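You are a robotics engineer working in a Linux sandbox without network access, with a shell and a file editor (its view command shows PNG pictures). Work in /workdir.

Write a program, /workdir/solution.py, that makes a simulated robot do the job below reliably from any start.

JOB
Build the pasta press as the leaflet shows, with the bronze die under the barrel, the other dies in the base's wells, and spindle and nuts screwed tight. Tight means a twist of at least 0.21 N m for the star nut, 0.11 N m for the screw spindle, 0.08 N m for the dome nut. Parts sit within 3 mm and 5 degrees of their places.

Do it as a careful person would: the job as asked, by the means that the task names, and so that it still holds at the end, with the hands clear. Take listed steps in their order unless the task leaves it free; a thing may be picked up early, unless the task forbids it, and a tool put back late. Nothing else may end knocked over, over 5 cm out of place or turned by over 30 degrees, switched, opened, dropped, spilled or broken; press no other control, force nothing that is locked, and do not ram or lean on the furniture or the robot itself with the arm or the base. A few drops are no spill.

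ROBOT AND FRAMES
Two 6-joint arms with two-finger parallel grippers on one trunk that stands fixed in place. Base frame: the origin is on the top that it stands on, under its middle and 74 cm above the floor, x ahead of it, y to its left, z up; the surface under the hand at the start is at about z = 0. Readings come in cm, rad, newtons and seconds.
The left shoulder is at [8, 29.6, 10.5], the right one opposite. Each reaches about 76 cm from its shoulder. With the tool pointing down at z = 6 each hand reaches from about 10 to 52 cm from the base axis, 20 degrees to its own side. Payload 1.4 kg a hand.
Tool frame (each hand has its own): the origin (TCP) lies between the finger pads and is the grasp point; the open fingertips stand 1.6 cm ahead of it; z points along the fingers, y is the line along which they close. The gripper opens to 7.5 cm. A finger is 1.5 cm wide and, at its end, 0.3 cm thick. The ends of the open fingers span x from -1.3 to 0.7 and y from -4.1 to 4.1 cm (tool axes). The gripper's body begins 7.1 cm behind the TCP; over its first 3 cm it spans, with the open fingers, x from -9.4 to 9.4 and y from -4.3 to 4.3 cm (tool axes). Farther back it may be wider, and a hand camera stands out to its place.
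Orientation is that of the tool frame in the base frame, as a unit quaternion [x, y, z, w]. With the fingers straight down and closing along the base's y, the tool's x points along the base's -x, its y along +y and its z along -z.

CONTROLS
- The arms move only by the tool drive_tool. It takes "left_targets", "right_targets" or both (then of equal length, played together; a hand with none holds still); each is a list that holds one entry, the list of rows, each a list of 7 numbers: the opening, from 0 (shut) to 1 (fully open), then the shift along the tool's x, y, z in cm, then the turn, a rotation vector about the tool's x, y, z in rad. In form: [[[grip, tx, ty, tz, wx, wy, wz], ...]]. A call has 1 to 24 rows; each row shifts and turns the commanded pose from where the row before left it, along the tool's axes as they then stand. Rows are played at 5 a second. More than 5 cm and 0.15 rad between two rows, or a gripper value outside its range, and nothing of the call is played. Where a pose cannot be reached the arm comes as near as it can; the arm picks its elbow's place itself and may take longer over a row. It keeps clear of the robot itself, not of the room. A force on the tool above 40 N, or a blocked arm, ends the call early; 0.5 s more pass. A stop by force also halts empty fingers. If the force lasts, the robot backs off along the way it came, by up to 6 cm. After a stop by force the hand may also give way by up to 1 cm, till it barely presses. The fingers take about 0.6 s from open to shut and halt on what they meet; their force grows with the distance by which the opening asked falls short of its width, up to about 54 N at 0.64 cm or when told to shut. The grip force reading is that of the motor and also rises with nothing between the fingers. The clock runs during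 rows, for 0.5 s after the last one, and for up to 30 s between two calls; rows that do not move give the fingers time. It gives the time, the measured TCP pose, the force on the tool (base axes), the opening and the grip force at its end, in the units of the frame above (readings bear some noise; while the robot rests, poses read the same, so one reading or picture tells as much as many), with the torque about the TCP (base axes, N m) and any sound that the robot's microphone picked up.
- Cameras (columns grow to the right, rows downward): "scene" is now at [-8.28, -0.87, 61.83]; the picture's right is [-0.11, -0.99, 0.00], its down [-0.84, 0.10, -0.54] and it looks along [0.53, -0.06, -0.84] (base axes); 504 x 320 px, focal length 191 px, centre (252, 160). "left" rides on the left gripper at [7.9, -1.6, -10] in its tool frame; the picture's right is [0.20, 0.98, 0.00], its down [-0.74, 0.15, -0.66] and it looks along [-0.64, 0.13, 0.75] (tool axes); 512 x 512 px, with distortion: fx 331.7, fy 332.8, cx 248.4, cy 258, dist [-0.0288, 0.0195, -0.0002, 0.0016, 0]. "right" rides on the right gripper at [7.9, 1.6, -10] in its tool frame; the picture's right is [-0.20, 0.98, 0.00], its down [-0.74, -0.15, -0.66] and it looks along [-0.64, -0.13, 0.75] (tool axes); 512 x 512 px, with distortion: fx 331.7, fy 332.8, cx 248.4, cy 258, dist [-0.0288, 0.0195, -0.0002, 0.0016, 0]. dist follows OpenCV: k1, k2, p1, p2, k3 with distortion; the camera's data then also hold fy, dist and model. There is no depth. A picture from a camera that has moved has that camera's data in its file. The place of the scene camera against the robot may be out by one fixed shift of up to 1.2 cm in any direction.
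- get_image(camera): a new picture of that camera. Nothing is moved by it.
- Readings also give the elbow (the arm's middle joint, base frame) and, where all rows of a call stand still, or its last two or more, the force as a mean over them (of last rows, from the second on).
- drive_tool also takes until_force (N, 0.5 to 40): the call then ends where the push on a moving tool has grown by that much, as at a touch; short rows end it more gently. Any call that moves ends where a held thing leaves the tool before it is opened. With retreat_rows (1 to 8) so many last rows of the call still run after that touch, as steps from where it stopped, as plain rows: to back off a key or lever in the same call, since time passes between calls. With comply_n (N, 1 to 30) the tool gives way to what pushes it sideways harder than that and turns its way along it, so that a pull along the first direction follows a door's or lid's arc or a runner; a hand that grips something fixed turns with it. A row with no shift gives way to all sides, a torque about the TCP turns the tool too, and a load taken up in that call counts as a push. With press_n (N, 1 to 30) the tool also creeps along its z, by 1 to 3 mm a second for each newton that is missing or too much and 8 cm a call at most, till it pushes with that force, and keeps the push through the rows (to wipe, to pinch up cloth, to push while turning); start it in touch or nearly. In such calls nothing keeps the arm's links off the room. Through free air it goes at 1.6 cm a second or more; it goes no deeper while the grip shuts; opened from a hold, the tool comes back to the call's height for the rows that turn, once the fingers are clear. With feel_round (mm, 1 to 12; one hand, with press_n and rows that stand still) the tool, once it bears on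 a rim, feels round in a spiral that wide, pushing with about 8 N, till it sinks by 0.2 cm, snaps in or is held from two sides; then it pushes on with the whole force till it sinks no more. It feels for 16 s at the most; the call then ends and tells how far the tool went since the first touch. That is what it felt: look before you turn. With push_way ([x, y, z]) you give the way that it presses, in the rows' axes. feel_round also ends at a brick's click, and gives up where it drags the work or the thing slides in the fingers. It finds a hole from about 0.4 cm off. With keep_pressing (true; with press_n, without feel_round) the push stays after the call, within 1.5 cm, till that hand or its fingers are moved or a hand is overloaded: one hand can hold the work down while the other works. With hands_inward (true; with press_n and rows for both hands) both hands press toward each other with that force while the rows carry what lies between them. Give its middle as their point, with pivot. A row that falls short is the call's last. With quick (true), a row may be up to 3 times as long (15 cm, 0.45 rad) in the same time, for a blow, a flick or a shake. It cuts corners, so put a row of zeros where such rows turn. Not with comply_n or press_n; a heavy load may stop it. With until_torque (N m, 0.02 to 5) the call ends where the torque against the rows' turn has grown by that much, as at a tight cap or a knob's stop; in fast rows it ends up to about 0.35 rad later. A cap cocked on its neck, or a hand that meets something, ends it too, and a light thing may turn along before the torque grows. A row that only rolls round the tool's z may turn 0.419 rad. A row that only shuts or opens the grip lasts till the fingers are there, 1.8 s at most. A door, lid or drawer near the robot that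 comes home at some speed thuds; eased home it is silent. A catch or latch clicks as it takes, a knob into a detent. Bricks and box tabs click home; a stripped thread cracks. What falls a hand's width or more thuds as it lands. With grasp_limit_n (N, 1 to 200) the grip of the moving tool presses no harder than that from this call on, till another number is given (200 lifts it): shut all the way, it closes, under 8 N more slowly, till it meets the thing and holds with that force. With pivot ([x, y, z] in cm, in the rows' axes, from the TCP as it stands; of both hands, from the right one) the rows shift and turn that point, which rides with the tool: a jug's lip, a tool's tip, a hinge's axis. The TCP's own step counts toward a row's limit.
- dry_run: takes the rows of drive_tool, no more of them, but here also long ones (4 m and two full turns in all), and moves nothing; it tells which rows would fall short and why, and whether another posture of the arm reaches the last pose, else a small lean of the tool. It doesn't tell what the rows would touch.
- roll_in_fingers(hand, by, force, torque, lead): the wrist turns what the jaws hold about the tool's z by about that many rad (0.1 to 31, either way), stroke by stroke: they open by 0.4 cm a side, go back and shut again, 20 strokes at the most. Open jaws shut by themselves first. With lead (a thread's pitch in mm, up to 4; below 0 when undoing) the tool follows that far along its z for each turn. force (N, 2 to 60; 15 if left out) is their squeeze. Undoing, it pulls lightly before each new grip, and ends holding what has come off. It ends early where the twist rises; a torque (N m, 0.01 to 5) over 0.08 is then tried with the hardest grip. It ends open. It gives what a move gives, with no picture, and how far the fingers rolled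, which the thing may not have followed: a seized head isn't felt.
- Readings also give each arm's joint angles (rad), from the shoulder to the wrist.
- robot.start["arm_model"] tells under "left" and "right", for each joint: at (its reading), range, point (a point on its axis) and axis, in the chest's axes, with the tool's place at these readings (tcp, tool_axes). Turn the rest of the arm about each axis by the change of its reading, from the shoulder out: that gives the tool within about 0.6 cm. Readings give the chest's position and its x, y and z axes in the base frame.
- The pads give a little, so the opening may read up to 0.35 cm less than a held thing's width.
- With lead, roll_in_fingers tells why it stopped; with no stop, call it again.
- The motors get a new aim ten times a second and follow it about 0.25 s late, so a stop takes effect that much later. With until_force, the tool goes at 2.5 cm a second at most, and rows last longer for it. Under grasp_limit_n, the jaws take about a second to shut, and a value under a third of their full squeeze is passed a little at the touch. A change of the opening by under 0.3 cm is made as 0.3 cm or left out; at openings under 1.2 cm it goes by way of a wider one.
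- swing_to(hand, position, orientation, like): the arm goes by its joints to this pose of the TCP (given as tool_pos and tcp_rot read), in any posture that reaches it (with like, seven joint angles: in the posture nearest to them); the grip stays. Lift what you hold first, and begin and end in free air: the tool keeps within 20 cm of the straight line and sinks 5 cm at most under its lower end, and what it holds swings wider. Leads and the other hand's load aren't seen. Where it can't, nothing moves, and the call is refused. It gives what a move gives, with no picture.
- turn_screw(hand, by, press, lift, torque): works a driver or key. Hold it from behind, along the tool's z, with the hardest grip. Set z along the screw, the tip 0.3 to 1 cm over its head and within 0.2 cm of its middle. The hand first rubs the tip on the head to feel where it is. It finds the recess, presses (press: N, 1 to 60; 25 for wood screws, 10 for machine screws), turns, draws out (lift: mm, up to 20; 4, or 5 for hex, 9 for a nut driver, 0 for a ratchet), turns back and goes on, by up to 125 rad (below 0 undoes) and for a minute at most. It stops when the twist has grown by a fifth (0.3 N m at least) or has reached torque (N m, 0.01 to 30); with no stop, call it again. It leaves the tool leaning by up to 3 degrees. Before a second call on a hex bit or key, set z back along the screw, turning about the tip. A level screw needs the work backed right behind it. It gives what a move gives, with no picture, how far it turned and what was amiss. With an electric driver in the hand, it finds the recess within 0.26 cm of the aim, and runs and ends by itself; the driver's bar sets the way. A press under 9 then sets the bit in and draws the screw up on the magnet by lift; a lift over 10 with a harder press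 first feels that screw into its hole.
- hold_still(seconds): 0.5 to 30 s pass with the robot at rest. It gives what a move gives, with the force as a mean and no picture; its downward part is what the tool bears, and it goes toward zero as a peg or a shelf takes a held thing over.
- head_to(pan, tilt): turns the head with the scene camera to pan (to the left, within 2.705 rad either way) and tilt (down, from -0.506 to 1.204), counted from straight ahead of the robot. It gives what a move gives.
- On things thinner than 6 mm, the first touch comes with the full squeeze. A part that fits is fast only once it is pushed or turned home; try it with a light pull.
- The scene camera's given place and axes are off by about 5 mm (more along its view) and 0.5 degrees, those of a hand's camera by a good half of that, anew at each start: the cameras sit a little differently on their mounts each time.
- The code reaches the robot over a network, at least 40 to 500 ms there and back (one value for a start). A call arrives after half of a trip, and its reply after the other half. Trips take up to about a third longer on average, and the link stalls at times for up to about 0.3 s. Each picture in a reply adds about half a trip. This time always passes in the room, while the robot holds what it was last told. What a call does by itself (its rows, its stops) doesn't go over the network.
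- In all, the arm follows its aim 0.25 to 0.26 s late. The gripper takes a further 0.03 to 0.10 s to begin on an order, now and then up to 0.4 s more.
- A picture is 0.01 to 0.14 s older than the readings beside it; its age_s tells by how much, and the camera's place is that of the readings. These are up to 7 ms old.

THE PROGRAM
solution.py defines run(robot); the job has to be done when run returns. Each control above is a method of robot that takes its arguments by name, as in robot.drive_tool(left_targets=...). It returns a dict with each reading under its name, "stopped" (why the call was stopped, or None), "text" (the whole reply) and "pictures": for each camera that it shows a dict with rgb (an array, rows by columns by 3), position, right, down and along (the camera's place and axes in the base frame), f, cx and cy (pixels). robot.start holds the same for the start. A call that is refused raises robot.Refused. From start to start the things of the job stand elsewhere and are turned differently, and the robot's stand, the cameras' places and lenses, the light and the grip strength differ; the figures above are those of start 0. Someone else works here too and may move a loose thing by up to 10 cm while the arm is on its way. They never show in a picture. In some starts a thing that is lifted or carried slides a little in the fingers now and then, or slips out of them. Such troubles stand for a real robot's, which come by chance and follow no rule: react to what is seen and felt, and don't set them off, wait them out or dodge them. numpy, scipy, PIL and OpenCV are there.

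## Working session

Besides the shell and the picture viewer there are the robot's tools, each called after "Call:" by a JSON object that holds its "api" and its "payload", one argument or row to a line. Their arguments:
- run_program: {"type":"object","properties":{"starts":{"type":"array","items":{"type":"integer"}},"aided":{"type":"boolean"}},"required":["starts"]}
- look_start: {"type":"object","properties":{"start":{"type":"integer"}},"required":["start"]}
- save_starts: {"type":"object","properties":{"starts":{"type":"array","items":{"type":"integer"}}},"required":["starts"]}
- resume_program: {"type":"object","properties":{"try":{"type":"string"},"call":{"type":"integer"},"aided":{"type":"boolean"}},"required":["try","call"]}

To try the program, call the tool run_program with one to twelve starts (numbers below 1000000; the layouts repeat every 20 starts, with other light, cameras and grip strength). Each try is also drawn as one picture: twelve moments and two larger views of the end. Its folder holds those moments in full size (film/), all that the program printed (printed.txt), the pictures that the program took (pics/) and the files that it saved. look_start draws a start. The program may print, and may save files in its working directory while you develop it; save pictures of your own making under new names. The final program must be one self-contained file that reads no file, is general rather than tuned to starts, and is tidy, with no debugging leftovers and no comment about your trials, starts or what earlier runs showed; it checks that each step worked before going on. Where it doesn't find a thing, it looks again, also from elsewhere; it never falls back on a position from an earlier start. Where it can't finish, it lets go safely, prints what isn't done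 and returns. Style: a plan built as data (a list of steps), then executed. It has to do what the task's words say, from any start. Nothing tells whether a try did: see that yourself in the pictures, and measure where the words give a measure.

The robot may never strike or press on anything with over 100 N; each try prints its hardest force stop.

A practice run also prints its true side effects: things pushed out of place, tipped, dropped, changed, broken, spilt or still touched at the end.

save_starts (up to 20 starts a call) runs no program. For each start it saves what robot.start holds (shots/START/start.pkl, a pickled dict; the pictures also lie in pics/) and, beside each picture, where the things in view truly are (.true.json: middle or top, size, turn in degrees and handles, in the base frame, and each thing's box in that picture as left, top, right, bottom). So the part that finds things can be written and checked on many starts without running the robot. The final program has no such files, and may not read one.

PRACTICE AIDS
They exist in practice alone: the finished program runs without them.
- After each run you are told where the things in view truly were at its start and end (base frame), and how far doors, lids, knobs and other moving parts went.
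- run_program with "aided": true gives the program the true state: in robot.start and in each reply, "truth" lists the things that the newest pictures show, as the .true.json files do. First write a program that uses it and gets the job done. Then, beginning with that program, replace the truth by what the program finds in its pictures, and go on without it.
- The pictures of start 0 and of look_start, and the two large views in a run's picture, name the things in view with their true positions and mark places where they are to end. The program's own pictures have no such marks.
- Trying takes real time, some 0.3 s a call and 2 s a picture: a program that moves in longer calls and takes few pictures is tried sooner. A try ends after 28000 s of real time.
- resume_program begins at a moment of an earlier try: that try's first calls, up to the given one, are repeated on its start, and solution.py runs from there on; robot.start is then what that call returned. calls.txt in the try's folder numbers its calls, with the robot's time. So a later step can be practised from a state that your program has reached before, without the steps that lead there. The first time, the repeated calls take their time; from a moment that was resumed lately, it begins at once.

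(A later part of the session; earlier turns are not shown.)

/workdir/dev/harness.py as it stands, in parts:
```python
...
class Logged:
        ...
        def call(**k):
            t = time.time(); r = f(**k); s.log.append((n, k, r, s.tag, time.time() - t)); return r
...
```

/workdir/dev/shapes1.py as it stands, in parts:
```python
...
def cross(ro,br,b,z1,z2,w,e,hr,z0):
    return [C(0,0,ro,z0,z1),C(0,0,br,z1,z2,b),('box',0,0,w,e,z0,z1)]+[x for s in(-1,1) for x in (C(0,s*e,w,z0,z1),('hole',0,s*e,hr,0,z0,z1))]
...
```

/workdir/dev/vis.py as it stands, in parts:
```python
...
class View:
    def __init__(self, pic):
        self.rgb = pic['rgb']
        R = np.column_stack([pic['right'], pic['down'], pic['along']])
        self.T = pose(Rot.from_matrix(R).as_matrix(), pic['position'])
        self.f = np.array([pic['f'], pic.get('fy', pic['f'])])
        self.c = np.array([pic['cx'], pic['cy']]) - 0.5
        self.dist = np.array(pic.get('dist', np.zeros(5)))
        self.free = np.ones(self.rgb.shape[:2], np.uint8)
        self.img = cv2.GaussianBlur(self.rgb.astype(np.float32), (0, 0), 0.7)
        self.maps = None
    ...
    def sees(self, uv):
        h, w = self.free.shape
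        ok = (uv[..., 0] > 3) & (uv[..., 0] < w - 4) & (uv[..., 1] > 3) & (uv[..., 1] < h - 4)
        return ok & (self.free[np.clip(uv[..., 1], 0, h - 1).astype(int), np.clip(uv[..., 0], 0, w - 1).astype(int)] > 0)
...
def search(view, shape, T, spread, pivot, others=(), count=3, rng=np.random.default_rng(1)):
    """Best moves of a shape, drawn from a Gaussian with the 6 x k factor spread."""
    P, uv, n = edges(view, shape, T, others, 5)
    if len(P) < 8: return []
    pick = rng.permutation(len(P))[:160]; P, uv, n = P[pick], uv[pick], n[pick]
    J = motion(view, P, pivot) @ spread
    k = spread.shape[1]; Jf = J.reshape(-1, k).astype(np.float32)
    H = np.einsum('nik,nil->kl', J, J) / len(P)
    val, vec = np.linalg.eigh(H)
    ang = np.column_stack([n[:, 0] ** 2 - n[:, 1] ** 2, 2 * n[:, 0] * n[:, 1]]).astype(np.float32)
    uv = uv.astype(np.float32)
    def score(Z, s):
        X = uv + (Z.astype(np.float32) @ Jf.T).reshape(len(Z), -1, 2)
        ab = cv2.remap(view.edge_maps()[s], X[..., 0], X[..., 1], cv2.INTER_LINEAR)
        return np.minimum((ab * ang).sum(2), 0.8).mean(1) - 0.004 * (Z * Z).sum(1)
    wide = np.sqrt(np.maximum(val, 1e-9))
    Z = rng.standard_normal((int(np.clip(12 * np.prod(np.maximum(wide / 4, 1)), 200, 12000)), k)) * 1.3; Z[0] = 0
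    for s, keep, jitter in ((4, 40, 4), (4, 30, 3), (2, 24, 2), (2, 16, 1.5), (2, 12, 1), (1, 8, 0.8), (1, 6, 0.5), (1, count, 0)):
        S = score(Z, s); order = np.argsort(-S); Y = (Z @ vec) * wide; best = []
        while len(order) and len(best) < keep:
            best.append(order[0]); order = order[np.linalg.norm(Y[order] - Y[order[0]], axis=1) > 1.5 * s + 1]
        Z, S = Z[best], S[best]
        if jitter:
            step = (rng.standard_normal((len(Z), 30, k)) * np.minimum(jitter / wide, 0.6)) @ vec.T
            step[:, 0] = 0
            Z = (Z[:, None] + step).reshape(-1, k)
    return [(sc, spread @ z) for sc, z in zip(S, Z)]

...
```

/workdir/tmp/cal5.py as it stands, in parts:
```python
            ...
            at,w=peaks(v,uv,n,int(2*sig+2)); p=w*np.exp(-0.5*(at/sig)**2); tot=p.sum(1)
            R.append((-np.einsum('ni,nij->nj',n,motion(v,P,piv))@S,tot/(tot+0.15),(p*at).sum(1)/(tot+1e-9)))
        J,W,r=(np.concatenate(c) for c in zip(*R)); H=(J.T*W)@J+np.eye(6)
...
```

View /workdir/tmp/m0.png

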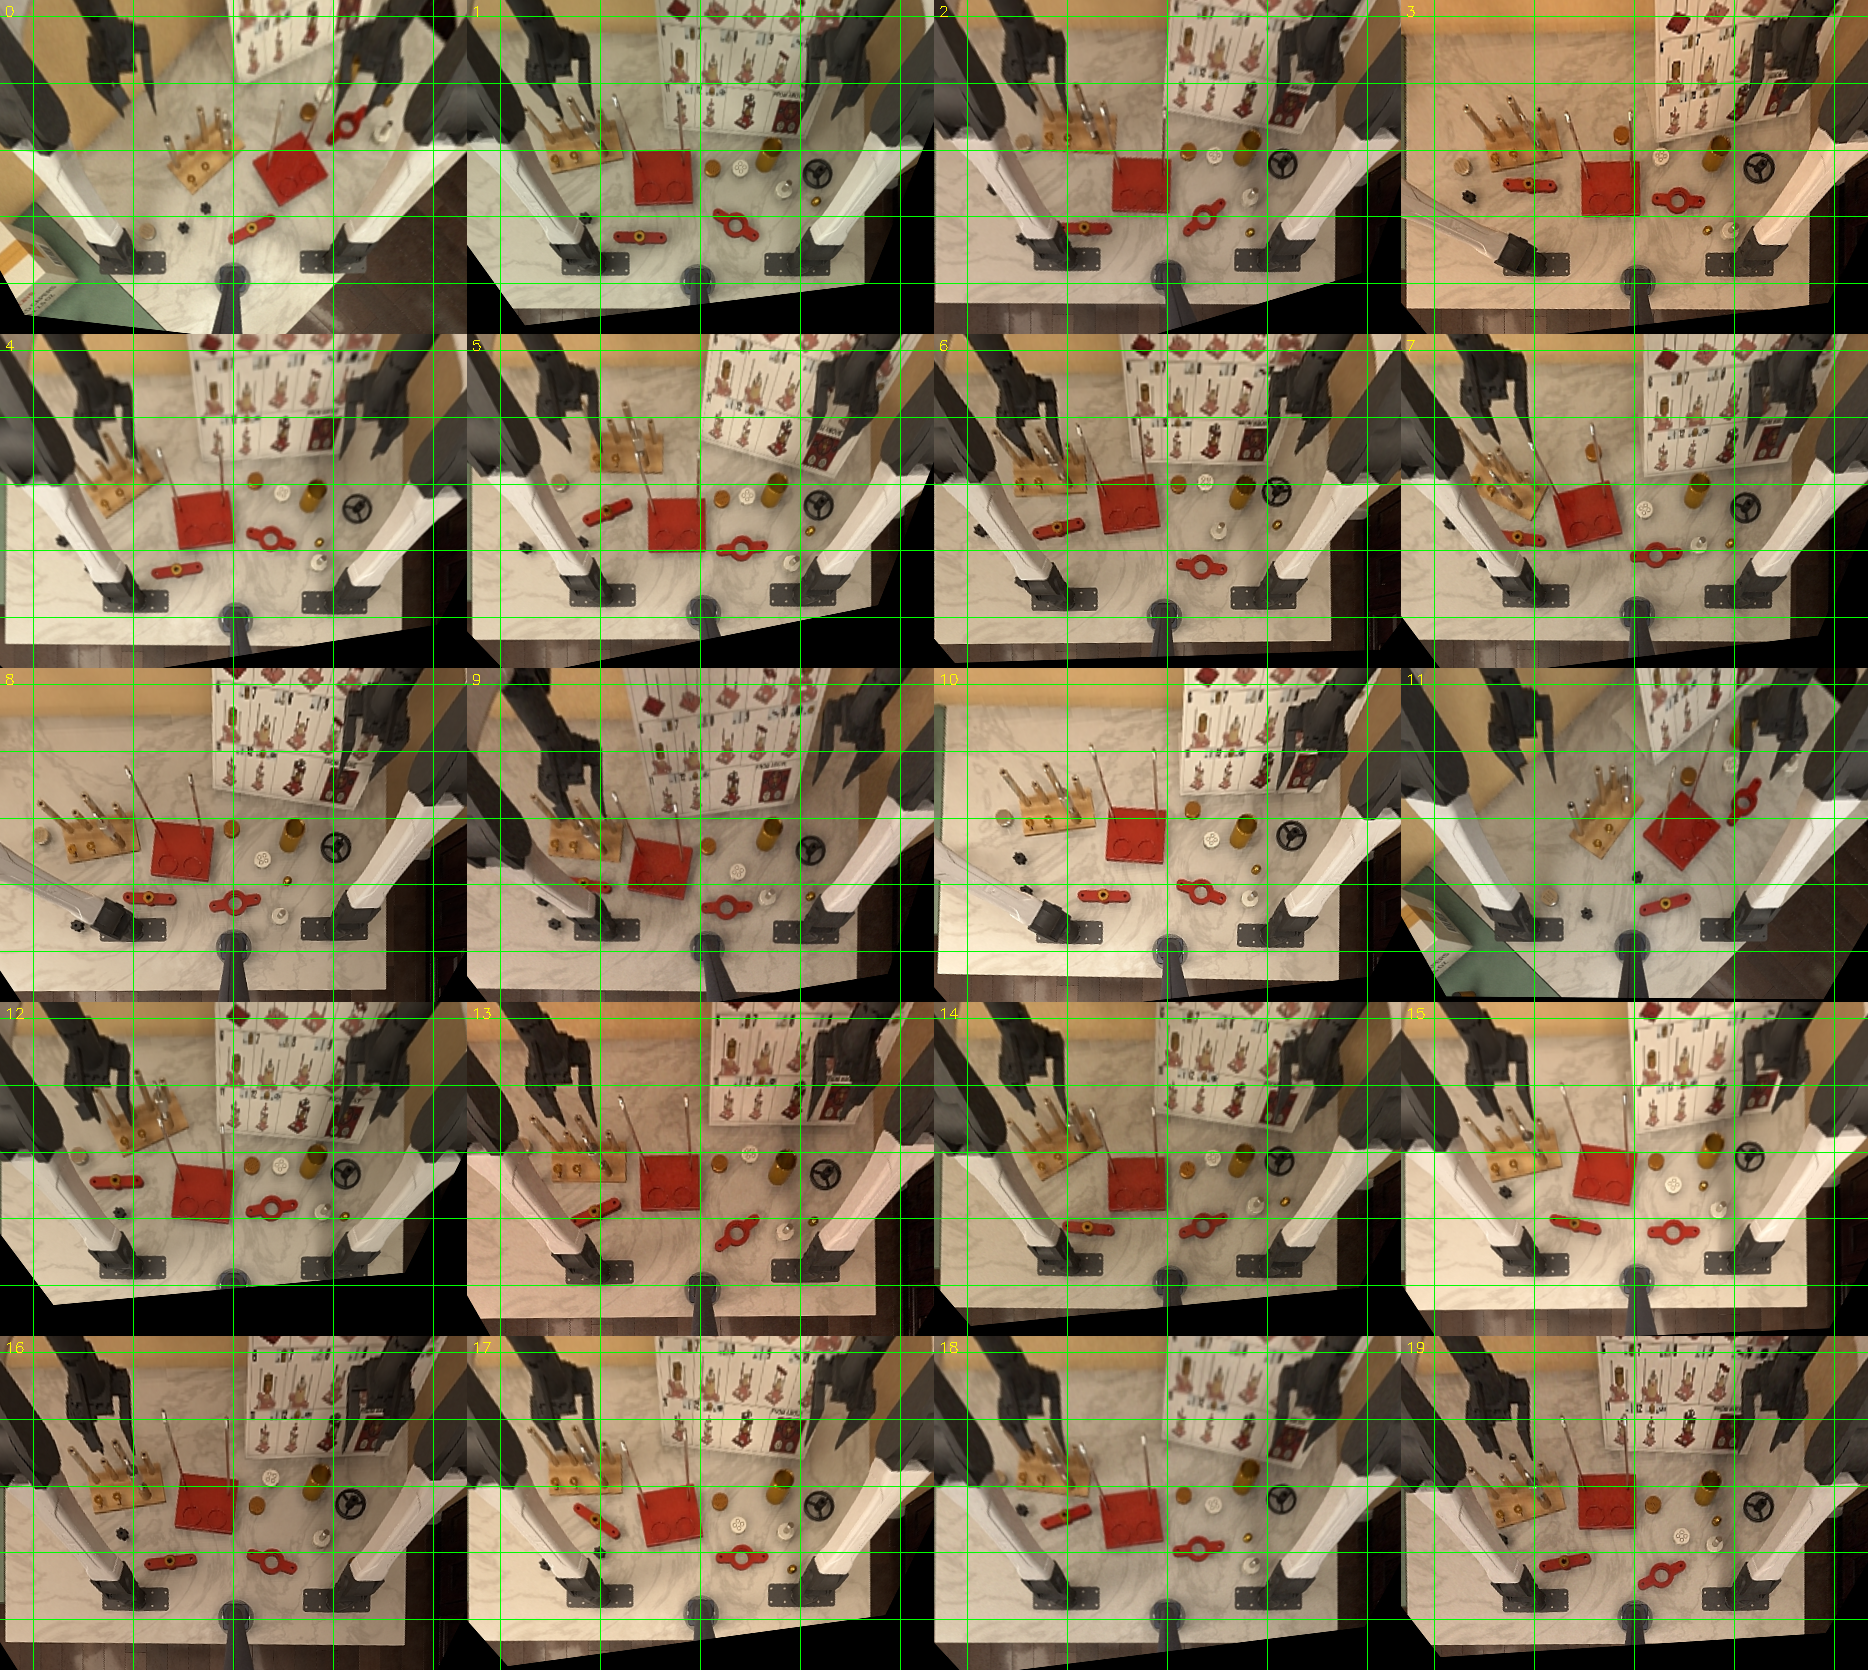

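```bash
mkdir -p /workdir/src && cd /workdir/src && cat > 10_geometry.py <<'E'
"""Builds the pasta press of the leaflet with two arms and their cameras.

Every part is a model of simple solids whose edges are fitted to the pictures.
One Kalman filter holds the places of the parts and the errors of arms and
cameras. PLAN lists the leaflet's steps; Job carries them out and checks each.
Lengths are in cm and angles in rad, save where a name or text says degrees.
"""
from collections import namedtuple
from dataclasses import dataclass

import cv2
import numpy as np
from scipy.sparse.csgraph import dijkstra
from scipy.spatial import ConvexHull
from scipy.spatial.transform import Rotation


class Trouble(Exception):
    """Something did not go as it should."""


# ---------------------------------------------------------------- poses

def rx(angle):
    c, s = np.cos(angle), np.sin(angle)
    return np.array([[1, 0, 0], [0, c, -s], [0, s, c]])


def ry(angle):
    c, s = np.cos(angle), np.sin(angle)
    return np.array([[c, 0, s], [0, 1, 0], [-s, 0, c]])


def rz(angle):
    c, s = np.cos(angle), np.sin(angle)
    return np.array([[c, -s, 0], [s, c, 0], [0, 0, 1]])


def pose(rotation, point):
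    T = np.eye(4)
    T[:3, :3], T[:3, 3] = rotation, point
    return T


def shift(x=0.0, y=0.0, z=0.0):
    return pose(np.eye(3), (x, y, z))


def upright(x=0.0, y=0.0, z=0.0, yaw=0.0):
    return pose(rz(yaw), (x, y, z))


def yaw_of(T):
    return np.arctan2(T[1, 0] - T[0, 1], T[0, 0] + T[1, 1])


def inv(T):
    return pose(T[:3, :3].T, -T[:3, :3].T @ T[:3, 3])


def apply(T, points):
    return np.asarray(points) @ T[:3, :3].T + T[:3, 3]


def norm(vectors):
    return np.linalg.norm(vectors, axis=-1)


def skew(vectors):
    """The matrices that take the cross product with these vectors."""
    return np.cross(np.eye(3), np.asarray(vectors)[..., None, :])


def nudge(T, move, pivot):
    """T after a shift and a turn about pivot, both along the world's axes."""
    turn = Rotation.from_rotvec(move[3:]).as_matrix()
    return pose(turn @ T[:3, :3], turn @ (T[:3, 3] - pivot) + pivot + move[:3])


def twist(T):
    """The shift and the rotation vector of a pose."""
    return np.concatenate([T[:3, 3], Rotation.from_matrix(T[:3, :3]).as_rotvec()])


def lever(T, point):
    """Turns a small move along the axes of T into the move of a point that rides with T."""
    J = np.kron(np.eye(2), T[:3, :3])
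    J[:3, 3:] = -skew(point - T[:3, 3]) @ T[:3, :3]
    return J


DOWN = np.diag([-1.0, 1.0, -1.0])


def aim(point, azimuth, tilt):
    """A tool pose whose fingers close on the level and lean forward from straight down (degrees)."""
    return pose(rz(np.radians(azimuth)) @ ry(-np.radians(tilt)) @ DOWN, point)


# ---------------------------------------------------------------- solids

# Upright solids. A box has half-sides a and b; the round forms have an outer
# radius a and an inner radius b. A mark is only a circle drawn on a top face.
Solid = namedtuple('Solid', 'form x y a b z0 z1')


def box(a, b, z0, z1, x=0.0, y=0.0):
    return Solid('box', x, y, a, b, z0, z1)


def tube(radius, z0, z1, bore=0.0, x=0.0, y=0.0, form='tube'):
    return Solid(form, x, y, radius, bore, z0, z1)


def mark(radius, z, x=0.0, y=0.0):
    return Solid('mark', x, y, radius, 0.0, z, z)


def distance(solid, points):
    """Signed distance of points from a solid."""
    x, y, z = points[..., 0] - solid.x, points[..., 1] - solid.y, points[..., 2]
    if solid.form == 'box':
        x, y = np.abs(x) - solid.a, np.abs(y) - solid.b
        side = np.hypot(np.maximum(x, 0), np.maximum(y, 0)) + np.minimum(np.maximum(x, y), 0)
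    else:
        r = np.hypot(x, y)
        side = np.maximum(r - solid.a, solid.b - r) if solid.b else r - solid.a
    end = np.maximum(solid.z0 - z, z - solid.z1)
    return np.hypot(np.maximum(side, 0), np.maximum(end, 0)) + np.minimum(np.maximum(side, end), 0)


def hides(solid, points, eye, shrink=0.02):
    """Which points a solid hides from an eye."""
    way = eye - points
    way[np.abs(way) < 1e-9] = 1e-9
    start = points - [solid.x, solid.y, 0]

    def slab(axis, low, high):
        s, t = (low - start[:, axis]) / way[:, axis], (high - start[:, axis]) / way[:, axis]
        return np.minimum(s, t), np.maximum(s, t)

    def cylinder(radius):
        a, b = (way[:, :2] ** 2).sum(1), (start[:, :2] * way[:, :2]).sum(1)
        root = np.sqrt(np.maximum(b * b - a * ((start[:, :2] ** 2).sum(1) - radius ** 2), 0))
        return (-b - root) / a, (-b + root) / a

    a, b = solid.a - shrink, solid.b - shrink
    enter, leave = slab(2, solid.z0 + shrink, solid.z1 - shrink)
    for s, t in [(0, 1)] + ([slab(0, -a, a), slab(1, -b, b)] if solid.form == 'box' else [cylinder(a)]):
        enter, leave = np.maximum(enter, s), np.minimum(leave, t)
    if solid.form == 'box' or not solid.b:
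        return enter < leave
    s, t = cylinder(solid.b + shrink)
    return (enter < leave) & ((s > enter) | (t < leave))


def lattice(corners, step):
    """Points over the faces of a block, given by its corners as a 2 x 2 x 2 x 3 array."""
    counts = [int(np.ceil(norm(np.diff(corners, axis=k)).max() / step)) + 1 for k in range(3)]
    grid = np.stack(np.meshgrid(*[np.linspace(0, 1, n) for n in counts]), -1).reshape(-1, 3)
    grid = grid[((grid == 0) | (grid == 1)).any(1)]
    weights = np.stack([1 - grid, grid], 2)
    return np.einsum('ni,nj,nk,ijkc->nc', weights[:, 0], weights[:, 1], weights[:, 2], corners)


def ring(count):
    """Unit vectors evenly round the z axis."""
    angles = np.arange(count) * 2 * np.pi / count
    return np.column_stack([np.cos(angles), np.sin(angles), 0 * angles])


def skin(shape):
    """Points about a centimetre apart over the sides of a shape."""
    points = []
    for s in shape:
        if s.form == 'box':
            corners = [[[[s.x + a, s.y + b, z] for a in (-s.a, s.a)] for b in (-s.b, s.b)] for z in (s.z0, s.z1)]
            points.append(lattice(np.array(corners), 1.5))
        elif s.form != 'mark':
            for z in np.linspace(s.z0, s.z1, 2 + int((s.z1 - s.z0) / 1.5)):
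                points.append(ring(4 + int(4 * s.a)) * s.a + [s.x, s.y, z])
    return np.concatenate(points)
E
cat > 20_parts.py <<'E'


# ---------------------------------------------------------------- the parts

@dataclass(frozen=True, eq=False)
class Kind:
    """A kind of thing. Its frame lies in the middle of its underside."""
    shape: tuple
    fold: int = 0       # how often it repeats in a full turn; 0 if it is round
    colour: str = ''
    width: float = 0.0  # between the fingers
    tips: float = 0.0   # height of the fingertips over its underside, when it is held
    tilts: tuple = ()   # of the tool, in degrees, the best first
    grips: tuple = ((0.0, 0.0, 0.0),)  # x, y and the tool's azimuth in degrees

    @property
    def height(self):
        return max(s.z1 for s in self.shape)

    @property
    def radius(self):
        return max(np.hypot(abs(s.x) + s.a, abs(s.y) + s.b) if s.form == 'box' else np.hypot(s.x, s.y) + s.a
                   for s in self.shape)


BOTH = (1, -1)
ROD, ROD_TOP = 6.2, 21.6
WELL_X, WELL_Y = -7.5, 3.6
DIE = (tube(2.38, 0, 1.33),)


def ears(height):
    """The two rounded ends that go over the rods."""
    return tuple(solid for s in BOTH for solid in (tube(1.5, 0, height, y=s * ROD), mark(0.46, height, y=s * ROD)))


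KINDS = {
    # The base's frame lies between its rods, with x toward its back.
    'base': Kind((box(7.7, 8.45, 0.1, 1.6, x=-3.0),)
                 + tuple(tube(0.4, 1.6, ROD_TOP, y=s * ROD) for s in BOTH)
                 + tuple(tube(2.88, 1.6, 1.88, 2.54, WELL_X, s * WELL_Y, 'torus') for s in BOTH), 1, 'red'),
    # The rack's frame lies in the middle of its row of pillars.
    'rack': Kind((box(5.7, 10.75, 0.05, 0.8, x=-3.5), tube(1.5, 0.8, 3.8, x=-6.5, y=-5.5),
                  box(1.75, 0.5, 0.8, 1.6, -6.2, 8.25), box(1.75, 0.5, 0.8, 1.6, -6.2, 2.75)), 1, 'wood'),
    'white die': Kind(DIE, 0, 'white', 4.8, 0.5, (20, 30, 10, 40, 0)),
    'steel die': Kind(DIE, 0, 'steel', 4.8, 0.5, (20, 30, 10, 40, 0)),
    'bronze die': Kind(DIE, 0, 'bronze', 4.8, 0.55, (30, 40, 20, 45, 10)),
    'short pillar': Kind((tube(1.0, 0, 5.5, 0.44),), 0, 'steel', 2.0, 3.8, (62, 60, 58)),
    'long pillar': Kind((tube(1.0, 0, 9.5, 0.44),), 0, 'steel', 2.0, 5.2, (55, 60, 50)),
    # The plate is pinched by the wall of its ring, so that the hand stays in front of the rods.
    'die plate': Kind((tube(3.56, 0, 0.85, 2.0), tube(3.56, 0.85, 1.4, 2.47))
                      + tuple(box(1.5, 1.6, 0, 1.4, y=s * 4.6) for s in BOTH) + ears(1.4),
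                      2, 'red', 1.56, 0.25, (45, 40, 47),
                      tuple((-2.78 * np.sin(np.radians(a)), s * 2.78 * np.cos(np.radians(a)), s * a)
                            for a in (40, 48) for s in BOTH)),
    'barrel': Kind((tube(2.82, 0, 6.2, 2.5),), 0, 'brass', 5.7, 3.2, (45, 50, 55, 35)),
    'piston': Kind((tube(2.38, 0, 1.9), tube(0.85, 1.9, 5.0)), 0, 'white', 1.7, 3.5, (30, 35, 25, 40)),
    'crosshead': Kind((tube(1.97, 0, 1.6), tube(1.48, 1.6, 2.1, 0.76), box(1.5, ROD, 0, 1.6)) + ears(1.6),
                      2, 'red', 3.9, 0.35, (40, 45, 35, 30, 20, 10, 0), ((0.0, 0.0, 90.0),)),
    'washer': Kind((tube(1.17, 0, 0.4, 0.46),), 0, 'brass', 2.4, -0.35, (35, 40, 30, 45)),
    'star nut': Kind((tube(0.92, 0, 0.66), tube(1.33, 0.66, 2.0, 0.43))
                     + tuple(tube(0.53, 0.66, 2.0, x=x, y=y) for y, x, _ in 1.13 * ring(6)),
                     6, 'black', 2.9, 0.55, (35, 40, 30, 45, 20, 10, 0), ((0.0, 0.0, 30.0),)),
    'spindle': Kind((tube(0.6, 0, 5.55), tube(1.6, 5.55, 8.4), tube(0.48, 8.4, 10.65), tube(0.3, 10.65, 11.9)),
                    0, 'steel', 3.2, 5.7, (50, 55, 45, 60)),
    'wheel': Kind((tube(4.5, 0, 0.95, 3.48, form='torus'), tube(1.2, 0, 2.4, 0.5)),
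                  0, 'black', 2.4, 1.1, (47, 44, 50, 35, 20, 10)),
    'dome nut': Kind((tube(1.26, 0, 1.1), tube(1.15, 1.1, 2.05, form='dome')),
                     0, 'brass', 2.5, 0.25, (45, 42, 35, 20, 10)),
    'leaflet': Kind((box(0.2, 21.3, 0, 28.0),), 1),
}

# What stands on the rack: kind and place.
RACK = (('long pillar', 0, 8.25, 0.8), ('short pillar', 0, 2.75, 0.8),
        ('long pillar', 0, -2.75, 0.8), ('short pillar', 0, -8.25, 0.8),
        ('washer', -6.2, 8.25, 1.6), ('washer', -6.2, 2.75, 1.6), ('spindle', -6.5, -5.5, 0.8))

# The robot's own fixed parts: the camera's mast and the feet of the arms.
STAND = (tube(5.2, 0, 1.5), tube(2.5, 0, 70)) + tuple(
    solid for s in BOTH for solid in (box(3.7, 10.1, 0, 0.6, 6, s * 30), box(3.7, 3.7, 0, 7, 6, s * 30),
                                      tube(4.8, 7, 14, x=6, y=s * 30)))
E
cat > 30_vision.py <<'E'


# ---------------------------------------------------------------- fitting edges to pictures

LINEAR = ((np.arange(256) / 255) ** 2.2).astype(np.float32)


def camera_pose(picture):
    axes = np.column_stack([picture['right'], picture['down'], picture['along']])
    return pose(Rotation.from_matrix(axes).as_matrix(), picture['position'])


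class View:
    """A picture, and the frame of the camera that took it."""

    def __init__(self, picture, camera):
        self.camera, self.pose = camera, camera.pose
        self.rgb = np.asarray(picture['rgb'], np.uint8)
        self.light = cv2.GaussianBlur(LINEAR[self.rgb], (0, 0), 0.7)
        self.focal = np.array([picture['f'], picture.get('fy', picture['f'])])
        self.centre = np.array([picture['cx'], picture['cy']]) - 0.5
        self.distortion = np.array(picture.get('dist', np.zeros(5)))
        self._map_edges()

    def _map_edges(self):
        """Thin edges as doubled-angle vectors, blurred to three widths."""
        smooth = cv2.GaussianBlur(self.rgb.astype(np.float32), (0, 0), 1.0)
        gx, gy = cv2.Sobel(smooth, -1, 1, 0, scale=1 / 8), cv2.Sobel(smooth, -1, 0, 1, scale=1 / 8)
        a, b = (gx * gx - gy * gy).sum(2), 2 * (gx * gy).sum(2)
        size, angle = np.sqrt(np.hypot(a, b)), np.arctan2(b, a)
        v, u = np.indices(size.shape, np.float32)
        du, dv = np.cos(angle / 2), np.sin(angle / 2)
        ridge = np.all([size >= cv2.remap(size, u + s * du, v + s * dv, cv2.INTER_LINEAR) for s in BOTH], 0)
        self.grain = 2.0 * float(np.median(size)) + 1.5
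        weight = ridge * size ** 2 / (size ** 2 + self.grain ** 2)
        vectors = np.dstack([weight * np.cos(angle), weight * np.sin(angle)]).astype(np.float32)
        self.maps = {blur: cv2.GaussianBlur(vectors, (0, 0), blur) * (2.5 * blur) for blur in (1, 2, 4)}

    @property
    def eye(self):
        return self.pose[:3, 3]

    def project(self, points):
        local = apply(inv(self.pose), points)
        depth = np.maximum(local[..., 2], 0.5)
        x, y = np.clip(local[..., 0] / depth, -3, 3), np.clip(local[..., 1] / depth, -3, 3)
        k1, k2, p1, p2, _ = self.distortion
        r2 = x * x + y * y
        grow = 1 + k1 * r2 + k2 * r2 * r2
        bent = np.stack([x * grow + 2 * p1 * x * y + p2 * (r2 + 2 * x * x),
                         y * grow + 2 * p2 * x * y + p1 * (r2 + 2 * y * y)], -1)
        return np.where(local[..., 2:] > 0.5, bent * self.focal + self.centre, -999)

    def covers(self, pixels):
        return ((pixels > 3) & (pixels < np.array(self.rgb.shape[1::-1]) - 4)).all(-1)

    def flow(self, points, pivot):
        """How the points' pixels move (n x 2 x 6) under a small shift and turn about pivot."""
        local = apply(inv(self.pose), points)
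        J = np.zeros((len(points), 2, 3))
        J[:, 0, 0], J[:, 1, 1] = self.focal[:, None] / local[:, 2]
        J[:, :, 2] = -local[:, :2] * self.focal / local[:, 2:] ** 2
        J = J @ self.pose[:3, :3].T
        return np.concatenate([J, -J @ skew(points - pivot)], 2)

    def crossings(self, pixels, normals, reach):
        """Offsets and weights of the edges that cross each normal.

        Edges are placed in linear light, where the lens's blur does not shift them.
        """
        offsets = np.arange(-reach - 0.5, reach + 0.75, 0.5)
        along = normals[:, None, ::-1] * [-1, 1]
        profile = 0
        for side in (-1.5, 0, 1.5):
            at = (pixels[:, None] + offsets[:, None] * normals[:, None] + side * along).astype(np.float32)
            profile = profile + cv2.remap(self.light, at, None, cv2.INTER_CUBIC, borderMode=cv2.BORDER_REPLICATE) / 3
        change = norm(profile[:, 2:] - profile[:, :-2])
        a, b, c = change[:, :-2], change[:, 1:-1], change[:, 2:]
        peak = (b > a) & (b >= c)
        contrast = 116 * b / (profile[:, 2:-2].mean(2).clip(0) + 0.01) ** 0.55
        weight = peak * contrast ** 2 / (contrast ** 2 + self.grain ** 2)
        weight *= 0.35 + 0.65 * contrast / (contrast.max(1, keepdims=True) + 1e-6)
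        return offsets[2:-2] + 0.25 * peak * (a - c) / np.minimum(a - 2 * b + c, -1e-9), weight


def outline(shape, eye, step):
    """Points and tangents, about step apart, on those edges of a shape that an eye sees."""
    found = []  # points, tangents, and the ways in which the points must border on air

    def circle(s, radius, z, outward, up):
        n = ring(int(np.clip(2 * np.pi * radius / step, 10, 72)))
        found.append((n * radius + [s.x, s.y, z], np.cross([0, 0, 1], n), n * outward + [0, 0, up]))

    def line(p, q, air):
        way = np.subtract(q, p)
        count = int(np.clip(norm(way) / step, 1, 50))
        found.append((p + (np.arange(count)[:, None] + 0.5) / count * way,
                      np.tile(way / norm(way), (count, 1)), np.tile(air, (count, 1))))

    for s in shape:
        if s.form == 'line':
            line(s[1:4], s[4:7], [0, 0, 0])
        elif s.form == 'box':
            for k in BOTH:
                for z, up in ((s.z0, 1), (s.z1, -1)):
                    line([s.x - s.a, s.y + k * s.b, z], [s.x + s.a, s.y + k * s.b, z], [0, k, up])
                    line([s.x + k * s.a, s.y - s.b, z], [s.x + k * s.a, s.y + s.b, z], [k, 0, up])
                for m in BOTH:
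                    line([s.x + k * s.a, s.y + m * s.b, s.z0], [s.x + k * s.a, s.y + m * s.b, s.z1], [k, m, 0])
        elif s.form == 'tube':
            for z, up in ((s.z0, 1), (s.z1, -1)):
                circle(s, s.a, z, 1, up)
                if s.b:
                    circle(s, s.b, z, -1, up)
            x, y = eye[:2] - [s.x, s.y]
            for k in BOTH:
                n = rz(np.arctan2(y, x) + k * np.arccos(min(1, s.a / np.hypot(x, y))))[:, 0]
                line(n * s.a + [s.x, s.y, s.z0], n * s.a + [s.x, s.y, s.z1], n)
        elif s.form == 'mark':
            circle(s, s.a, s.z1, 0, 1)
        elif s.form == 'torus':
            n = ring(int(np.clip(2 * np.pi * s.a / step, 16, 60)))
            core, along = n * (s.a + s.b) / 2 + [s.x, s.y, (s.z0 + s.z1) / 2], np.cross([0, 0, 1], n)
            side = np.cross(along, eye - core)
            side /= norm(side)[:, None]
            found.extend((core + k * side * (s.a - s.b) / 2, along, k * side) for k in BOTH)
        elif s.form == 'dome':
            middle = np.array([s.x, s.y, s.z1 - s.a])
            u = np.cross(eye - middle, [0, 0, 1])
            v = np.cross(u, eye - middle)
            u, v = u / norm(u), v / norm(v)
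            angle = np.linspace(0.3, np.pi - 0.3, 16)[:, None]
            n = np.cos(angle) * u + np.sin(angle) * v
            found.append((middle + s.a * n, np.cos(angle) * v - np.sin(angle) * u, n))
    points, tangents, air = (np.concatenate(column) for column in zip(*found))
    keep = np.ones(len(points), bool)
    for s in shape:
        if s.form in ('box', 'tube'):
            keep &= (distance(s, points + 0.04 * air) >= 0) & ~hides(s, points, eye)
    return points[keep], tangents[keep]


Fit = namedtuple('Fit', 'z information share count')
NO_FIT = Fit(None, None, 0.0, 0)


class Match:
    """The fit of a shape to a view. The shape may move from pose T by spread @ z about pivot,
    with z a priori standard normal; hidden(points) tells what other things cover."""

    def __init__(self, view, shape, T, spread, pivot, hidden):
        self.view, self.shape, self.T, self.spread, self.pivot, self.hidden = view, shape, T, spread, pivot, hidden

    def edges(self, z):
        """Points, pixels and pixel normals of the visible edges."""
        view, T = self.view, nudge(self.T, self.spread @ z, self.pivot)
        range_ = norm(view.eye - self.pivot)
        points, tangents = outline(self.shape, apply(inv(T), view.eye), 4 * range_ / view.focal[0])
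        points = apply(T, points)
        pixels = view.project(points)
        along = view.project(points + 0.01 * tangents @ T[:3, :3].T) - pixels
        keep = view.covers(pixels) & (norm(along) > 0.002 * view.focal[0] / range_)
        if keep.any():
            keep[keep] = ~self.hidden(points[keep])
        return points[keep], pixels[keep], along[keep, ::-1] * [-1, 1] / norm(along[keep])[:, None]

    def search(self):
        """A few good values of z, by random trials that narrow down."""
        size = self.spread.shape[1]
        points, pixels, normals = self.edges(np.zeros(size))
        if len(points) < 8:
            return []
        random = np.random.default_rng(1)
        some = random.permutation(len(points))[:160]
        flow = self.view.flow(points[some], self.pivot) @ self.spread
        values, axes = np.linalg.eigh(np.einsum('nik,nil->kl', flow, flow) / len(some))
        widths = np.sqrt(np.maximum(values, 1e-9))
        if widths.max() < 1.3:
            return [np.zeros(size)]
        pixels, flow = pixels[some].astype(np.float32), flow.reshape(-1, size).astype(np.float32)
        nx, ny = normals[some].T.astype(np.float32)
        doubled = np.column_stack([nx * nx - ny * ny, 2 * nx * ny])
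        trials = 1.3 * random.standard_normal((int(np.clip(12 * np.prod(np.maximum(widths / 4, 1)), 200, 9000)), size))
        trials[0] = 0
        for blur, keep, jitter in ((4, 30, 4), (4, 24, 3), (2, 16, 2), (2, 12, 1.5), (1, 8, 1), (1, 6, 0.6), (1, 3, 0)):
            at = pixels + (trials.astype(np.float32) @ flow.T).reshape(len(trials), -1, 2)
            agreement = (cv2.remap(self.view.maps[blur], at, None, cv2.INTER_LINEAR) * doubled).sum(2)
            order = np.argsort(0.004 * (trials ** 2).sum(1) - np.minimum(agreement, 0.8).mean(1))
            moves, best = trials @ axes * widths, []
            while len(order) and len(best) < keep:
                best.append(order[0])
                order = order[norm(moves[order] - moves[order[0]]) > 1.5 * blur + 1]
            trials = trials[best]
            if jitter:
                steps = random.standard_normal((len(best), 24, size)) * np.minimum(jitter / widths, 0.6) @ axes.T
                steps[:, 0] = 0
                trials = (trials[:, None] + steps).reshape(-1, size)
        return list(trials)

    def refine(self, z, rounds=((1.6, 1.2, 1.0), (1.0, 0.8, 0.7), (0.7, 0.7, 0.7))):
        """The fit to a fraction of a pixel, with the share of the edge points that met an edge."""
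        for widths in rounds:
            points, pixels, normals = self.edges(z)
            if len(points) < 8:
                return NO_FIT
            flow = self.view.flow(points, self.pivot + self.spread[:3] @ z)
            J = np.einsum('ni,nij->nj', normals, flow) @ self.spread
            offsets, weights = self.view.crossings(pixels, normals, 4)
            step = np.zeros(len(z))
            for width in widths:
                votes = weights * np.exp(-0.5 * ((offsets - (J @ step)[:, None]) / width) ** 2)
                total = votes.sum(1)
                trust = total / (total + 0.15) / 1.2 ** 2
                information = (J.T * trust) @ J + np.eye(len(z))
                step = np.linalg.solve(information, J.T @ (trust * (votes * offsets).sum(1) / (total + 1e-9)) - z)
            z = z + step
        return Fit(z, information, float(np.minimum(total / 0.6, 1).mean()), len(points))

    def best(self):
        def merit(fit):
            return fit.share * fit.count / (fit.count + 10) - 0.004 * fit.z @ fit.z if fit.count else -1
        fits = [self.refine(z, ((1.6, 1.2, 1.0, 0.8),)) for z in self.search()]
        fit = max(fits, key=merit, default=NO_FIT)
        return self.refine(fit.z, ((1.0, 0.8, 0.7), (0.7, 0.7, 0.7))) if fit.count else NO_FIT
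E
cat > 40_belief.py <<'E'


# ---------------------------------------------------------------- what the robot believes

class Belief:
    """The joint covariance of all errors. Each owner holds six of them and takes their corrections."""

    def __init__(self):
        self.covariance, self.owners = np.zeros((0, 0)), []

    def admit(self, owner):
        self.owners.append(owner)
        self.covariance = np.pad(self.covariance, (0, 6))
        return slice(len(self.covariance) - 6, len(self.covariance))

    def loosen(self, slot, spread, keep=1.0):
        """Scales a slot's errors by keep and adds new ones, given as six deviations or a 6 x 6 factor."""
        spread = np.diag(spread) if np.ndim(spread) == 1 else spread
        self.covariance[slot] *= keep
        self.covariance[:, slot] *= keep
        self.covariance[slot, slot] += spread @ spread.T

    def spread(self, jacobian, noise=0.0):
        """A 6 x k factor of the covariance of a move."""
        scale = np.array([1, 1, 1, 10, 10, 10])
        values, axes = np.linalg.eigh((jacobian @ self.covariance @ jacobian.T + noise) * scale * scale[:, None])
        real = values > 1e-8
        return axes[:, real] * np.sqrt(values[real]) / scale[:, None]

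    def update(self, jacobian, spread, fit):
        gain = self.covariance @ jacobian.T @ np.linalg.pinv(spread).T
        self.covariance -= gain @ (np.eye(len(fit.z)) - np.linalg.inv(fit.information)) @ gain.T
        self.covariance = (self.covariance + self.covariance.T) / 2
        for owner, error in zip(self.owners, (gain @ fit.z).reshape(-1, 6)):
            owner.correct(error)


class Frame:
    """An uncertain pose, relative to a parent (a frame or an arm) or to the table."""

    def __init__(self, belief, parent, relative, spread):
        self.belief, self.slot = belief, belief.admit(self)
        self.put(parent, relative, spread)

    def put(self, parent, relative, spread):
        self.parent, self.relative = parent, relative
        self.belief.loosen(self.slot, spread, keep=0.0)

    def loosen(self, spread):
        self.belief.loosen(self.slot, spread)

    @property
    def pose(self):
        return self.relative if self.parent is None else self.parent.pose @ self.relative

    def jacobian(self, point):
        """How a point that rides with this frame moves with all errors."""
        J = np.zeros((6, len(self.belief.covariance))) if self.parent is None else self.parent.jacobian(point)
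        J[:, self.slot] += lever(self.pose, point)
        return J

    def correct(self, error):
        self.relative = self.relative @ pose(Rotation.from_rotvec(error[3:]).as_matrix(), error[:3])


class Offsets:
    """Uncertain errors of an arm's six joint readings."""

    def __init__(self, belief, spread):
        self.values, self.slot = np.zeros(6), belief.admit(self)
        belief.loosen(self.slot, spread)

    def correct(self, error):
        self.values = self.values + error


class Thing(Frame):
    def __init__(self, belief, name, parent, relative, spread):
        self.name, self.kind = name, KINDS[name]
        self.mounted = False
        super().__init__(belief, parent, relative, spread)

    @property
    def middle(self):
        return apply(self.pose, [0, 0, self.kind.height / 2])


def standing(kind, place, turn=0.1, height=0.02):
    """The spread of a thing that stands upright."""
    return [place, place, height, 0, 0, turn if kind.fold else 0]
E
cat > 50_arm.py <<'E'


# ---------------------------------------------------------------- an arm

SIDES = {'left': -1, 'right': 1}
JOINT_LOW = np.array([-2.583, -1.536, 0.035, -1.536, 0.035, -2.059])
JOINT_HIGH = np.array([3.019, 2.059, 3.054, 1.536, 3.107, 2.059])
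UPPER_ARM, FOREARM, WRIST, HAND = 26.4, np.array([24.5, 0, 6]), 7.4, np.array([4.4, 0, 16.63])
FULL_WIDTH = 7.5

LAG = np.array([8, 11, 17, 16, 13, 10]) * 1e-3        # by which friction holds a joint behind its command
BACKLASH = np.array([2.8, 0.8, 0.3, 0.2, 1.5, 0.8]) * 1e-3  # by which a link trails its motor
SAG = np.array([0, 5, 6, 2, 0, 0]) * 1e-3
OFFSET_SPREAD = np.array([12, 10, 10, 25, 30, 25]) * 1e-3
DRIFT_SPREAD = np.full(6, 4e-3)                       # the part of the offsets that changes with posture


def cut_block(near, far):
    return np.array([[[[x, y, z] for x in (front, back)] for y in (0, thick)] for z, front, back, thick in (near, far)])


# Cuts through a finger: z along the tool, x of its front and back, and its thickness.
FINGER_CUTS = ((1.55, 0.68, -0.7, 0.3), (-1.5, 0.85, -2.8, 0.65), (-4.4, 0.87, -4.9, 1.9),
               (-5.8, 0.9, -9.0, 2.6), (-7.1, 0.9, -9.4, 2.6))
FINGER_BLOCKS = [cut_block(a, b) for a, b in zip(FINGER_CUTS, FINGER_CUTS[1:])]
RAIL_BLOCK = cut_block((-5.9, 0.9, -9.2, 8.6), (-9.3, 0.5, -9.2, 8.6)) - [0, 4.3, 0]
FINGER_PLANES = [np.unique(ConvexHull(b.reshape(-1, 3)).equations.round(6), axis=0) for b in FINGER_BLOCKS]
RAIL_PLANES = np.unique(ConvexHull(RAIL_BLOCK.reshape(-1, 3)).equations.round(6), axis=0)
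FINGER_POINTS = np.concatenate([lattice(b, step) for b, step in zip(FINGER_BLOCKS, (0.8, 1.2, 1.5, 1.5))])
RAIL_POINTS = lattice(RAIL_BLOCK, 1.3)
# The right hand's motor, camera stalk and camera, as balls (x, y, z, radius); the left hand mirrors it.
HAND_BALLS = np.array([[-4.4, 0, z, 3.0] for z in (-10, -12, -14, -16.5)] + [[-8.5, 0, -11, 1.8]]
                      + [[x, 0.12 * (x + 4.4), -11.5, 0.9] for x in np.arange(-1, 8, 1.2)] + [[8.7, 1.7, -10.9, 1.8]])
# Balls that hold the open fingers and their rail, to keep the two hands apart.
COARSE_BALLS = np.array([[x, y, -6.5, 3.6] for x in (-1.8, -6.5) for y in (-3.4, 3.4)]
                        + [[x, s * 4.2, z, r] for s in BOTH for x, z, r in ((-1.5, -2.5, 2.4), (-0.3, 0.3, 1.5))])
# The edges of the open fingers that the hand's own camera sees, for the near and the far finger.
FINGER_EDGES = {1: ((0.28, 0.67, 2.1), (-0.76, -2.58, -4.16)), -1: ((0.29, 0.6, 2.03), (-0.56, -2.86, -5.21))}


def chain(side, q):
    """The tool's pose, and a point on and the direction of each joint's axis."""
    turn = rz(side * q[0])
    foot = np.array([6, -30 * side, 10.5])
    shoulder = foot + 2 * turn[:, 0]
    elbow = shoulder + UPPER_ARM * (turn @ ry(q[1]))[:, 2]
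    wrist = elbow + turn @ ry(q[1] + q[2] - np.pi / 2) @ FOREARM
    link = turn @ ry(q[1] + q[2] + q[3] - np.pi)
    heel = wrist - WRIST * link[:, 2]
    R = link @ rx(-side * (q[4] - np.pi / 2)) @ rz(-side * q[5]) @ DOWN
    axes = np.array([[0, 0, side], turn[:, 1], turn[:, 1], turn[:, 1], -side * link[:, 0], side * R[:, 2]])
    return pose(R, heel + R @ HAND), np.array([foot, shoulder, elbow, wrist, heel, heel]), axes


def joints_for(side, T):
    """The joint angles that give a tool pose, or None if it lies too far away."""
    x, y, z = T[:3, 3] - T[:3, :3] @ HAND - [6, -30 * side, 10.5]
    turn = np.arctan2(y, x)
    M = rz(-turn) @ T[:3, :3] @ DOWN
    pitch = np.arctan2(M[0, 2], M[2, 2])
    r, z = np.hypot(x, y) - 2 + WRIST * np.sin(pitch), z + WRIST * np.cos(pitch)
    forearm = norm(FOREARM)
    cosine = (r * r + z * z - UPPER_ARM ** 2 - forearm ** 2) / (2 * UPPER_ARM * forearm)
    if abs(cosine) > 1:
        return None
    bend = np.arccos(cosine)
    shoulder = np.arctan2(r, z) - np.arctan2(forearm * np.sin(bend), UPPER_ARM + forearm * cosine)
    elbow = bend + np.arctan2(FOREARM[2], FOREARM[0])
    return np.array([side * turn, shoulder, elbow, pitch + np.pi - shoulder - elbow,
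                     side * np.arcsin(np.clip(M[1, 2], -1, 1)) + np.pi / 2, -side * np.arctan2(M[1, 0], M[1, 1])])


def leeway(q):
    """How far the joints are from their limits."""
    return -1.0 if q is None else min((q - JOINT_LOW).min(), (JOINT_HIGH - q).min())


def behind(planes, points, eye, grow):
    """Which points a convex block hides from an eye."""
    depth = -(points @ planes[:, :3].T + planes[:, 3] - grow)
    rate = (eye - points) @ planes[:, :3].T + 1e-12
    enter = np.where(rate < 0, depth / rate, 0).max(1)
    return np.maximum(enter, 0) < np.where(rate > 0, depth / rate, 1).min(1)


class Arm:
    """An arm: its state as read, its true pose as believed, and its moves."""

    def __init__(self, robot, belief, name):
        self.robot, self.belief, self.name, self.side = robot, belief, name, SIDES[name]
        self.foot = shift(6, -30 * self.side, 10.5)
        self.mount = Frame(belief, None, self.foot @ pose(ry(-0.01), (0, 0, -0.25)), [0.5, 0.3, 0.25, 0.006, 0.008, 0.003])
        self.offsets, self.drift = Offsets(belief, OFFSET_SPREAD), Offsets(belief, DRIFT_SPREAD)
        self.command = self.read_pose(robot.start)
        self.q = joints_for(self.side, self.command)
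        self.goal = self.q.copy()
        self.heading = np.zeros(6)  # -1 to 1: the way that each joint moved last
        self.trim = np.zeros(6)     # added to the commands
        self.width, self.grip, self.load = robot.start[name + '_grip_width'], 1.0, None
        self.lens = inv(self.command) @ camera_pose(robot.start['pictures'][name])
        self.camera = Frame(belief, self, self.lens, [0.3, 0.3, 0.3, 0.005, 0.005, 0.005])

    # The model.

    def read_pose(self, reply):
        return pose(Rotation.from_quat(reply[self.name + '_tcp_rot']).as_matrix(), reply[self.name + '_tool_pos'])

    def note_pose(self, T):
        q = joints_for(self.side, T)
        keep = np.exp(-norm(q - self.q) / 0.8)
        self.drift.values = keep * self.drift.values
        self.belief.loosen(self.drift.slot, DRIFT_SPREAD * np.sqrt(1 - keep ** 2), keep)
        self.q = q

    def note(self, reply):
        self.note_pose(self.read_pose(reply))
        self.width = reply[self.name + '_grip_width']

    @property
    def error(self):
        return self.offsets.values + self.drift.values + SAG - BACKLASH * self.heading

    def chain(self, q):
        T, points, axes = chain(self.side, q + self.error)
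        move = self.mount.relative @ inv(self.foot)
        return move @ T, apply(move, points), axes @ move[:3, :3].T

    @property
    def pose(self):
        return self.chain(self.q)[0]

    def jacobian(self, point):
        _, points, axes = self.chain(self.q)
        J = self.mount.jacobian(point)
        J[:, self.offsets.slot] = J[:, self.drift.slot] = np.hstack([np.cross(axes, point - points), axes]).T
        return J

    def solve(self, T):
        """The joint readings at which the tool truly has this pose, or None."""
        q = joints_for(self.side, self.foot @ inv(self.mount.relative) @ T)
        q = None if q is None else q - self.error
        return q if leeway(q) > 0.02 else None

    def finger_edges(self):
        lines = []
        for near, (thickness, back) in FINGER_EDGES.items():
            def at(x, y, z):
                return x, (y + self.width / 2) * near * self.side, z
            outer = [at(x, y, z) for x, y, z in zip((0.65, 0.85, 0.85), thickness, (1.46, -1.48, -4.9))]
            inner = [at(0.65, 0, 1.46)] + [at(x, 0, z) for x, z in zip(back, (1.46, -1.48, -4.9))]
            path = outer[::-1] + inner
            lines += [Solid('line', *p, *q) for p, q in zip(path, path[1:])]
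        return lines

    def link_balls(self, q):
        """The tool's pose, and balls for the upper arm, the forearm, the wrist and the hand's motor and camera."""
        T, points, axes = self.chain(q)
        out = -self.side * axes[4]
        runs = ((points[1], points[2], 8, 4.0), (points[2], points[3], 9, 4.2), (points[3], points[4], 3, 3.6),
                (points[4] + 5 * out, points[4] + 7 * out, 2, 3.4))
        balls = [np.column_stack([np.linspace(a, b, n), np.full(n, r)]) for a, b, n, r in runs]
        hand = np.column_stack([apply(T, HAND_BALLS[:, :3] * [1, self.side, 1]), HAND_BALLS[:, 3]])
        return T, np.concatenate(balls + [hand])

    def coarse_balls(self, q, held=()):
        T, balls = self.link_balls(q)
        extra = np.concatenate([COARSE_BALLS] + [np.column_stack([p[::5], np.full(len(p[::5]), 0.8)]) for p in held])
        return np.concatenate([balls, np.column_stack([apply(T, extra[:, :3]), extra[:, 3]])])

    def hides(self, points, eye, q=None, width=None, grow=0.08):
        """Which points the arm hides from an eye."""
        T, balls = self.link_balls(self.q if q is None else q)
        local, seen_from = apply(inv(T), points), apply(inv(T), eye)
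        hidden = behind(RAIL_PLANES, local, seen_from, 2 * grow)
        half = [0, (self.width if width is None else width) / 2, 0]
        for s in BOTH:
            for planes in FINGER_PLANES:
                hidden |= behind(planes, local * [1, s, 1] - half, seen_from * [1, s, 1] - half, grow)
        if norm(seen_from - self.lens[:3, 3]) > 3:
            way, to_balls = points - eye, balls[:, :3] - eye
            part = np.clip(way @ to_balls.T / (way ** 2).sum(1)[:, None], 0, 1)
            hidden |= (norm(part[..., None] * way[:, None] - to_balls) < balls[:, 3]).any(1)
        return hidden

    # The moves.

    def drive(self, commands, **options):
        """Plays joint commands as rows, 24 to a call."""
        rows, at = [], joints_for(self.side, self.command)
        for q in commands:
            q = np.clip(q, JOINT_LOW + 0.002, JOINT_HIGH - 0.002)
            step = twist(inv(chain(self.side, at)[0]) @ chain(self.side, q)[0])
            pieces = int(max(norm(step[:3]) / 4.6, norm(step[3:]) / 0.14)) + 1
            for k in range(1, pieces + 1):
                T = chain(self.side, at + (q - at) * k / pieces)[0]
                rows.append([float(self.grip)] + twist(inv(self.command) @ T).tolist())
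                self.command = T
            at = q
        for first in range(0, len(rows), 24):
            reply = self.robot.drive_tool(**{self.name + '_targets': [rows[first:first + 24]]}, **options)
            self.note(reply)
            if reply['stopped'] or any('out of reach' in key for key in reply):
                self.command, self.goal = self.read_pose(reply), self.q.copy()
                self.heading, self.trim = np.zeros(6), np.zeros(6)
                raise Trouble(f"the {self.name} arm stopped: {reply['stopped'] or 'out of reach'}")
        return reply

    def follow(self, path, **options):
        """Moves through joint readings, one a row, each command leading by what friction holds back."""
        commands = []
        for q in path:
            self.heading = np.clip(self.heading + (q - self.goal) / 0.001, -1, 1)
            commands.append(q + self.heading * LAG + self.trim)
            self.goal = q
        return self.drive(commands, **options)

    def set_width(self, width, **options):
        self.grip = float(np.clip(width / FULL_WIDTH, 0, 1))
        return self.follow([self.goal] * 2, **options)

    def glide(self, waypoints, speed=3.0, **options):
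        """Moves along straight lines in joint space, easing in and out, at speed cm a row at most."""
        corners = np.array([self.goal] + list(waypoints))
        change = np.diff(corners, axis=0)
        reach = norm(np.diff([self.chain(q)[0][:3, 3] for q in corners], axis=0))
        marks = np.concatenate([[0], np.cumsum(np.maximum(reach, 28 * norm(change)) + 1e-6)])
        count = int(1.3 * marks[-1] / speed) + 3
        time = np.linspace(0, 1, count + 1)[1:]
        along = marks[-1] * (0.6 * (3 * time ** 2 - 2 * time ** 3) + 0.4 * time)
        path = np.column_stack([np.interp(along, marks, corners[:, j]) for j in range(6)])
        return self.follow(list(path) + [path[-1]], **options)

    def line(self, T, step=1.0):
        """Joint readings along the straight line from the goal to a tool pose."""
        start = self.chain(self.goal)[0]
        move = twist(inv(start) @ T)
        count = int(max(norm(move[:3]), 20 * norm(move[3:])) / step) + 1
        path = [self.solve(start @ pose(Rotation.from_rotvec(move[3:] * t).as_matrix(), move[:3] * t))
                for t in np.linspace(0, 1, count + 1)[1:]]
        if any(q is None for q in path):
            raise Trouble(f'the {self.name} arm cannot reach that far')
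        return path

    def slide(self, T, step=1.0, **options):
        """Moves the tool along a straight line, step cm a row."""
        path = self.line(T, step)
        return self.follow(path + path[-1:], **options)

    def approach(self, T, way=(0, 0, -1), tolerance=0.06, tries=3):
        """Comes to a pose with every joint moving as it must to go on along way.

        Friction then holds each joint back alike each time, so that what is missed can be trimmed away.
        """
        onward = self.solve(shift(*(0.5 * np.array(way))) @ T)
        q = self.solve(T)
        if q is None or onward is None:
            raise Trouble(f'the {self.name} arm cannot reach that far')
        back = (onward - q) * 1.2 + np.where(onward >= q, 0.6, -0.6) * LAG
        for _ in range(tries):
            self.follow([q - back * share for share in (1, 1, 1, 0.7, 0.45, 0.25, 0.1, 0, 0)])
            self.trim = np.clip(self.trim + q - self.q, -2 * LAG, 2 * LAG)
            miss = twist(inv(self.chain(q)[0]) @ self.pose)
            if norm(miss[:3]) < tolerance and norm(miss[3:]) < 0.012:
                break
E
```

```text
(no output)
```

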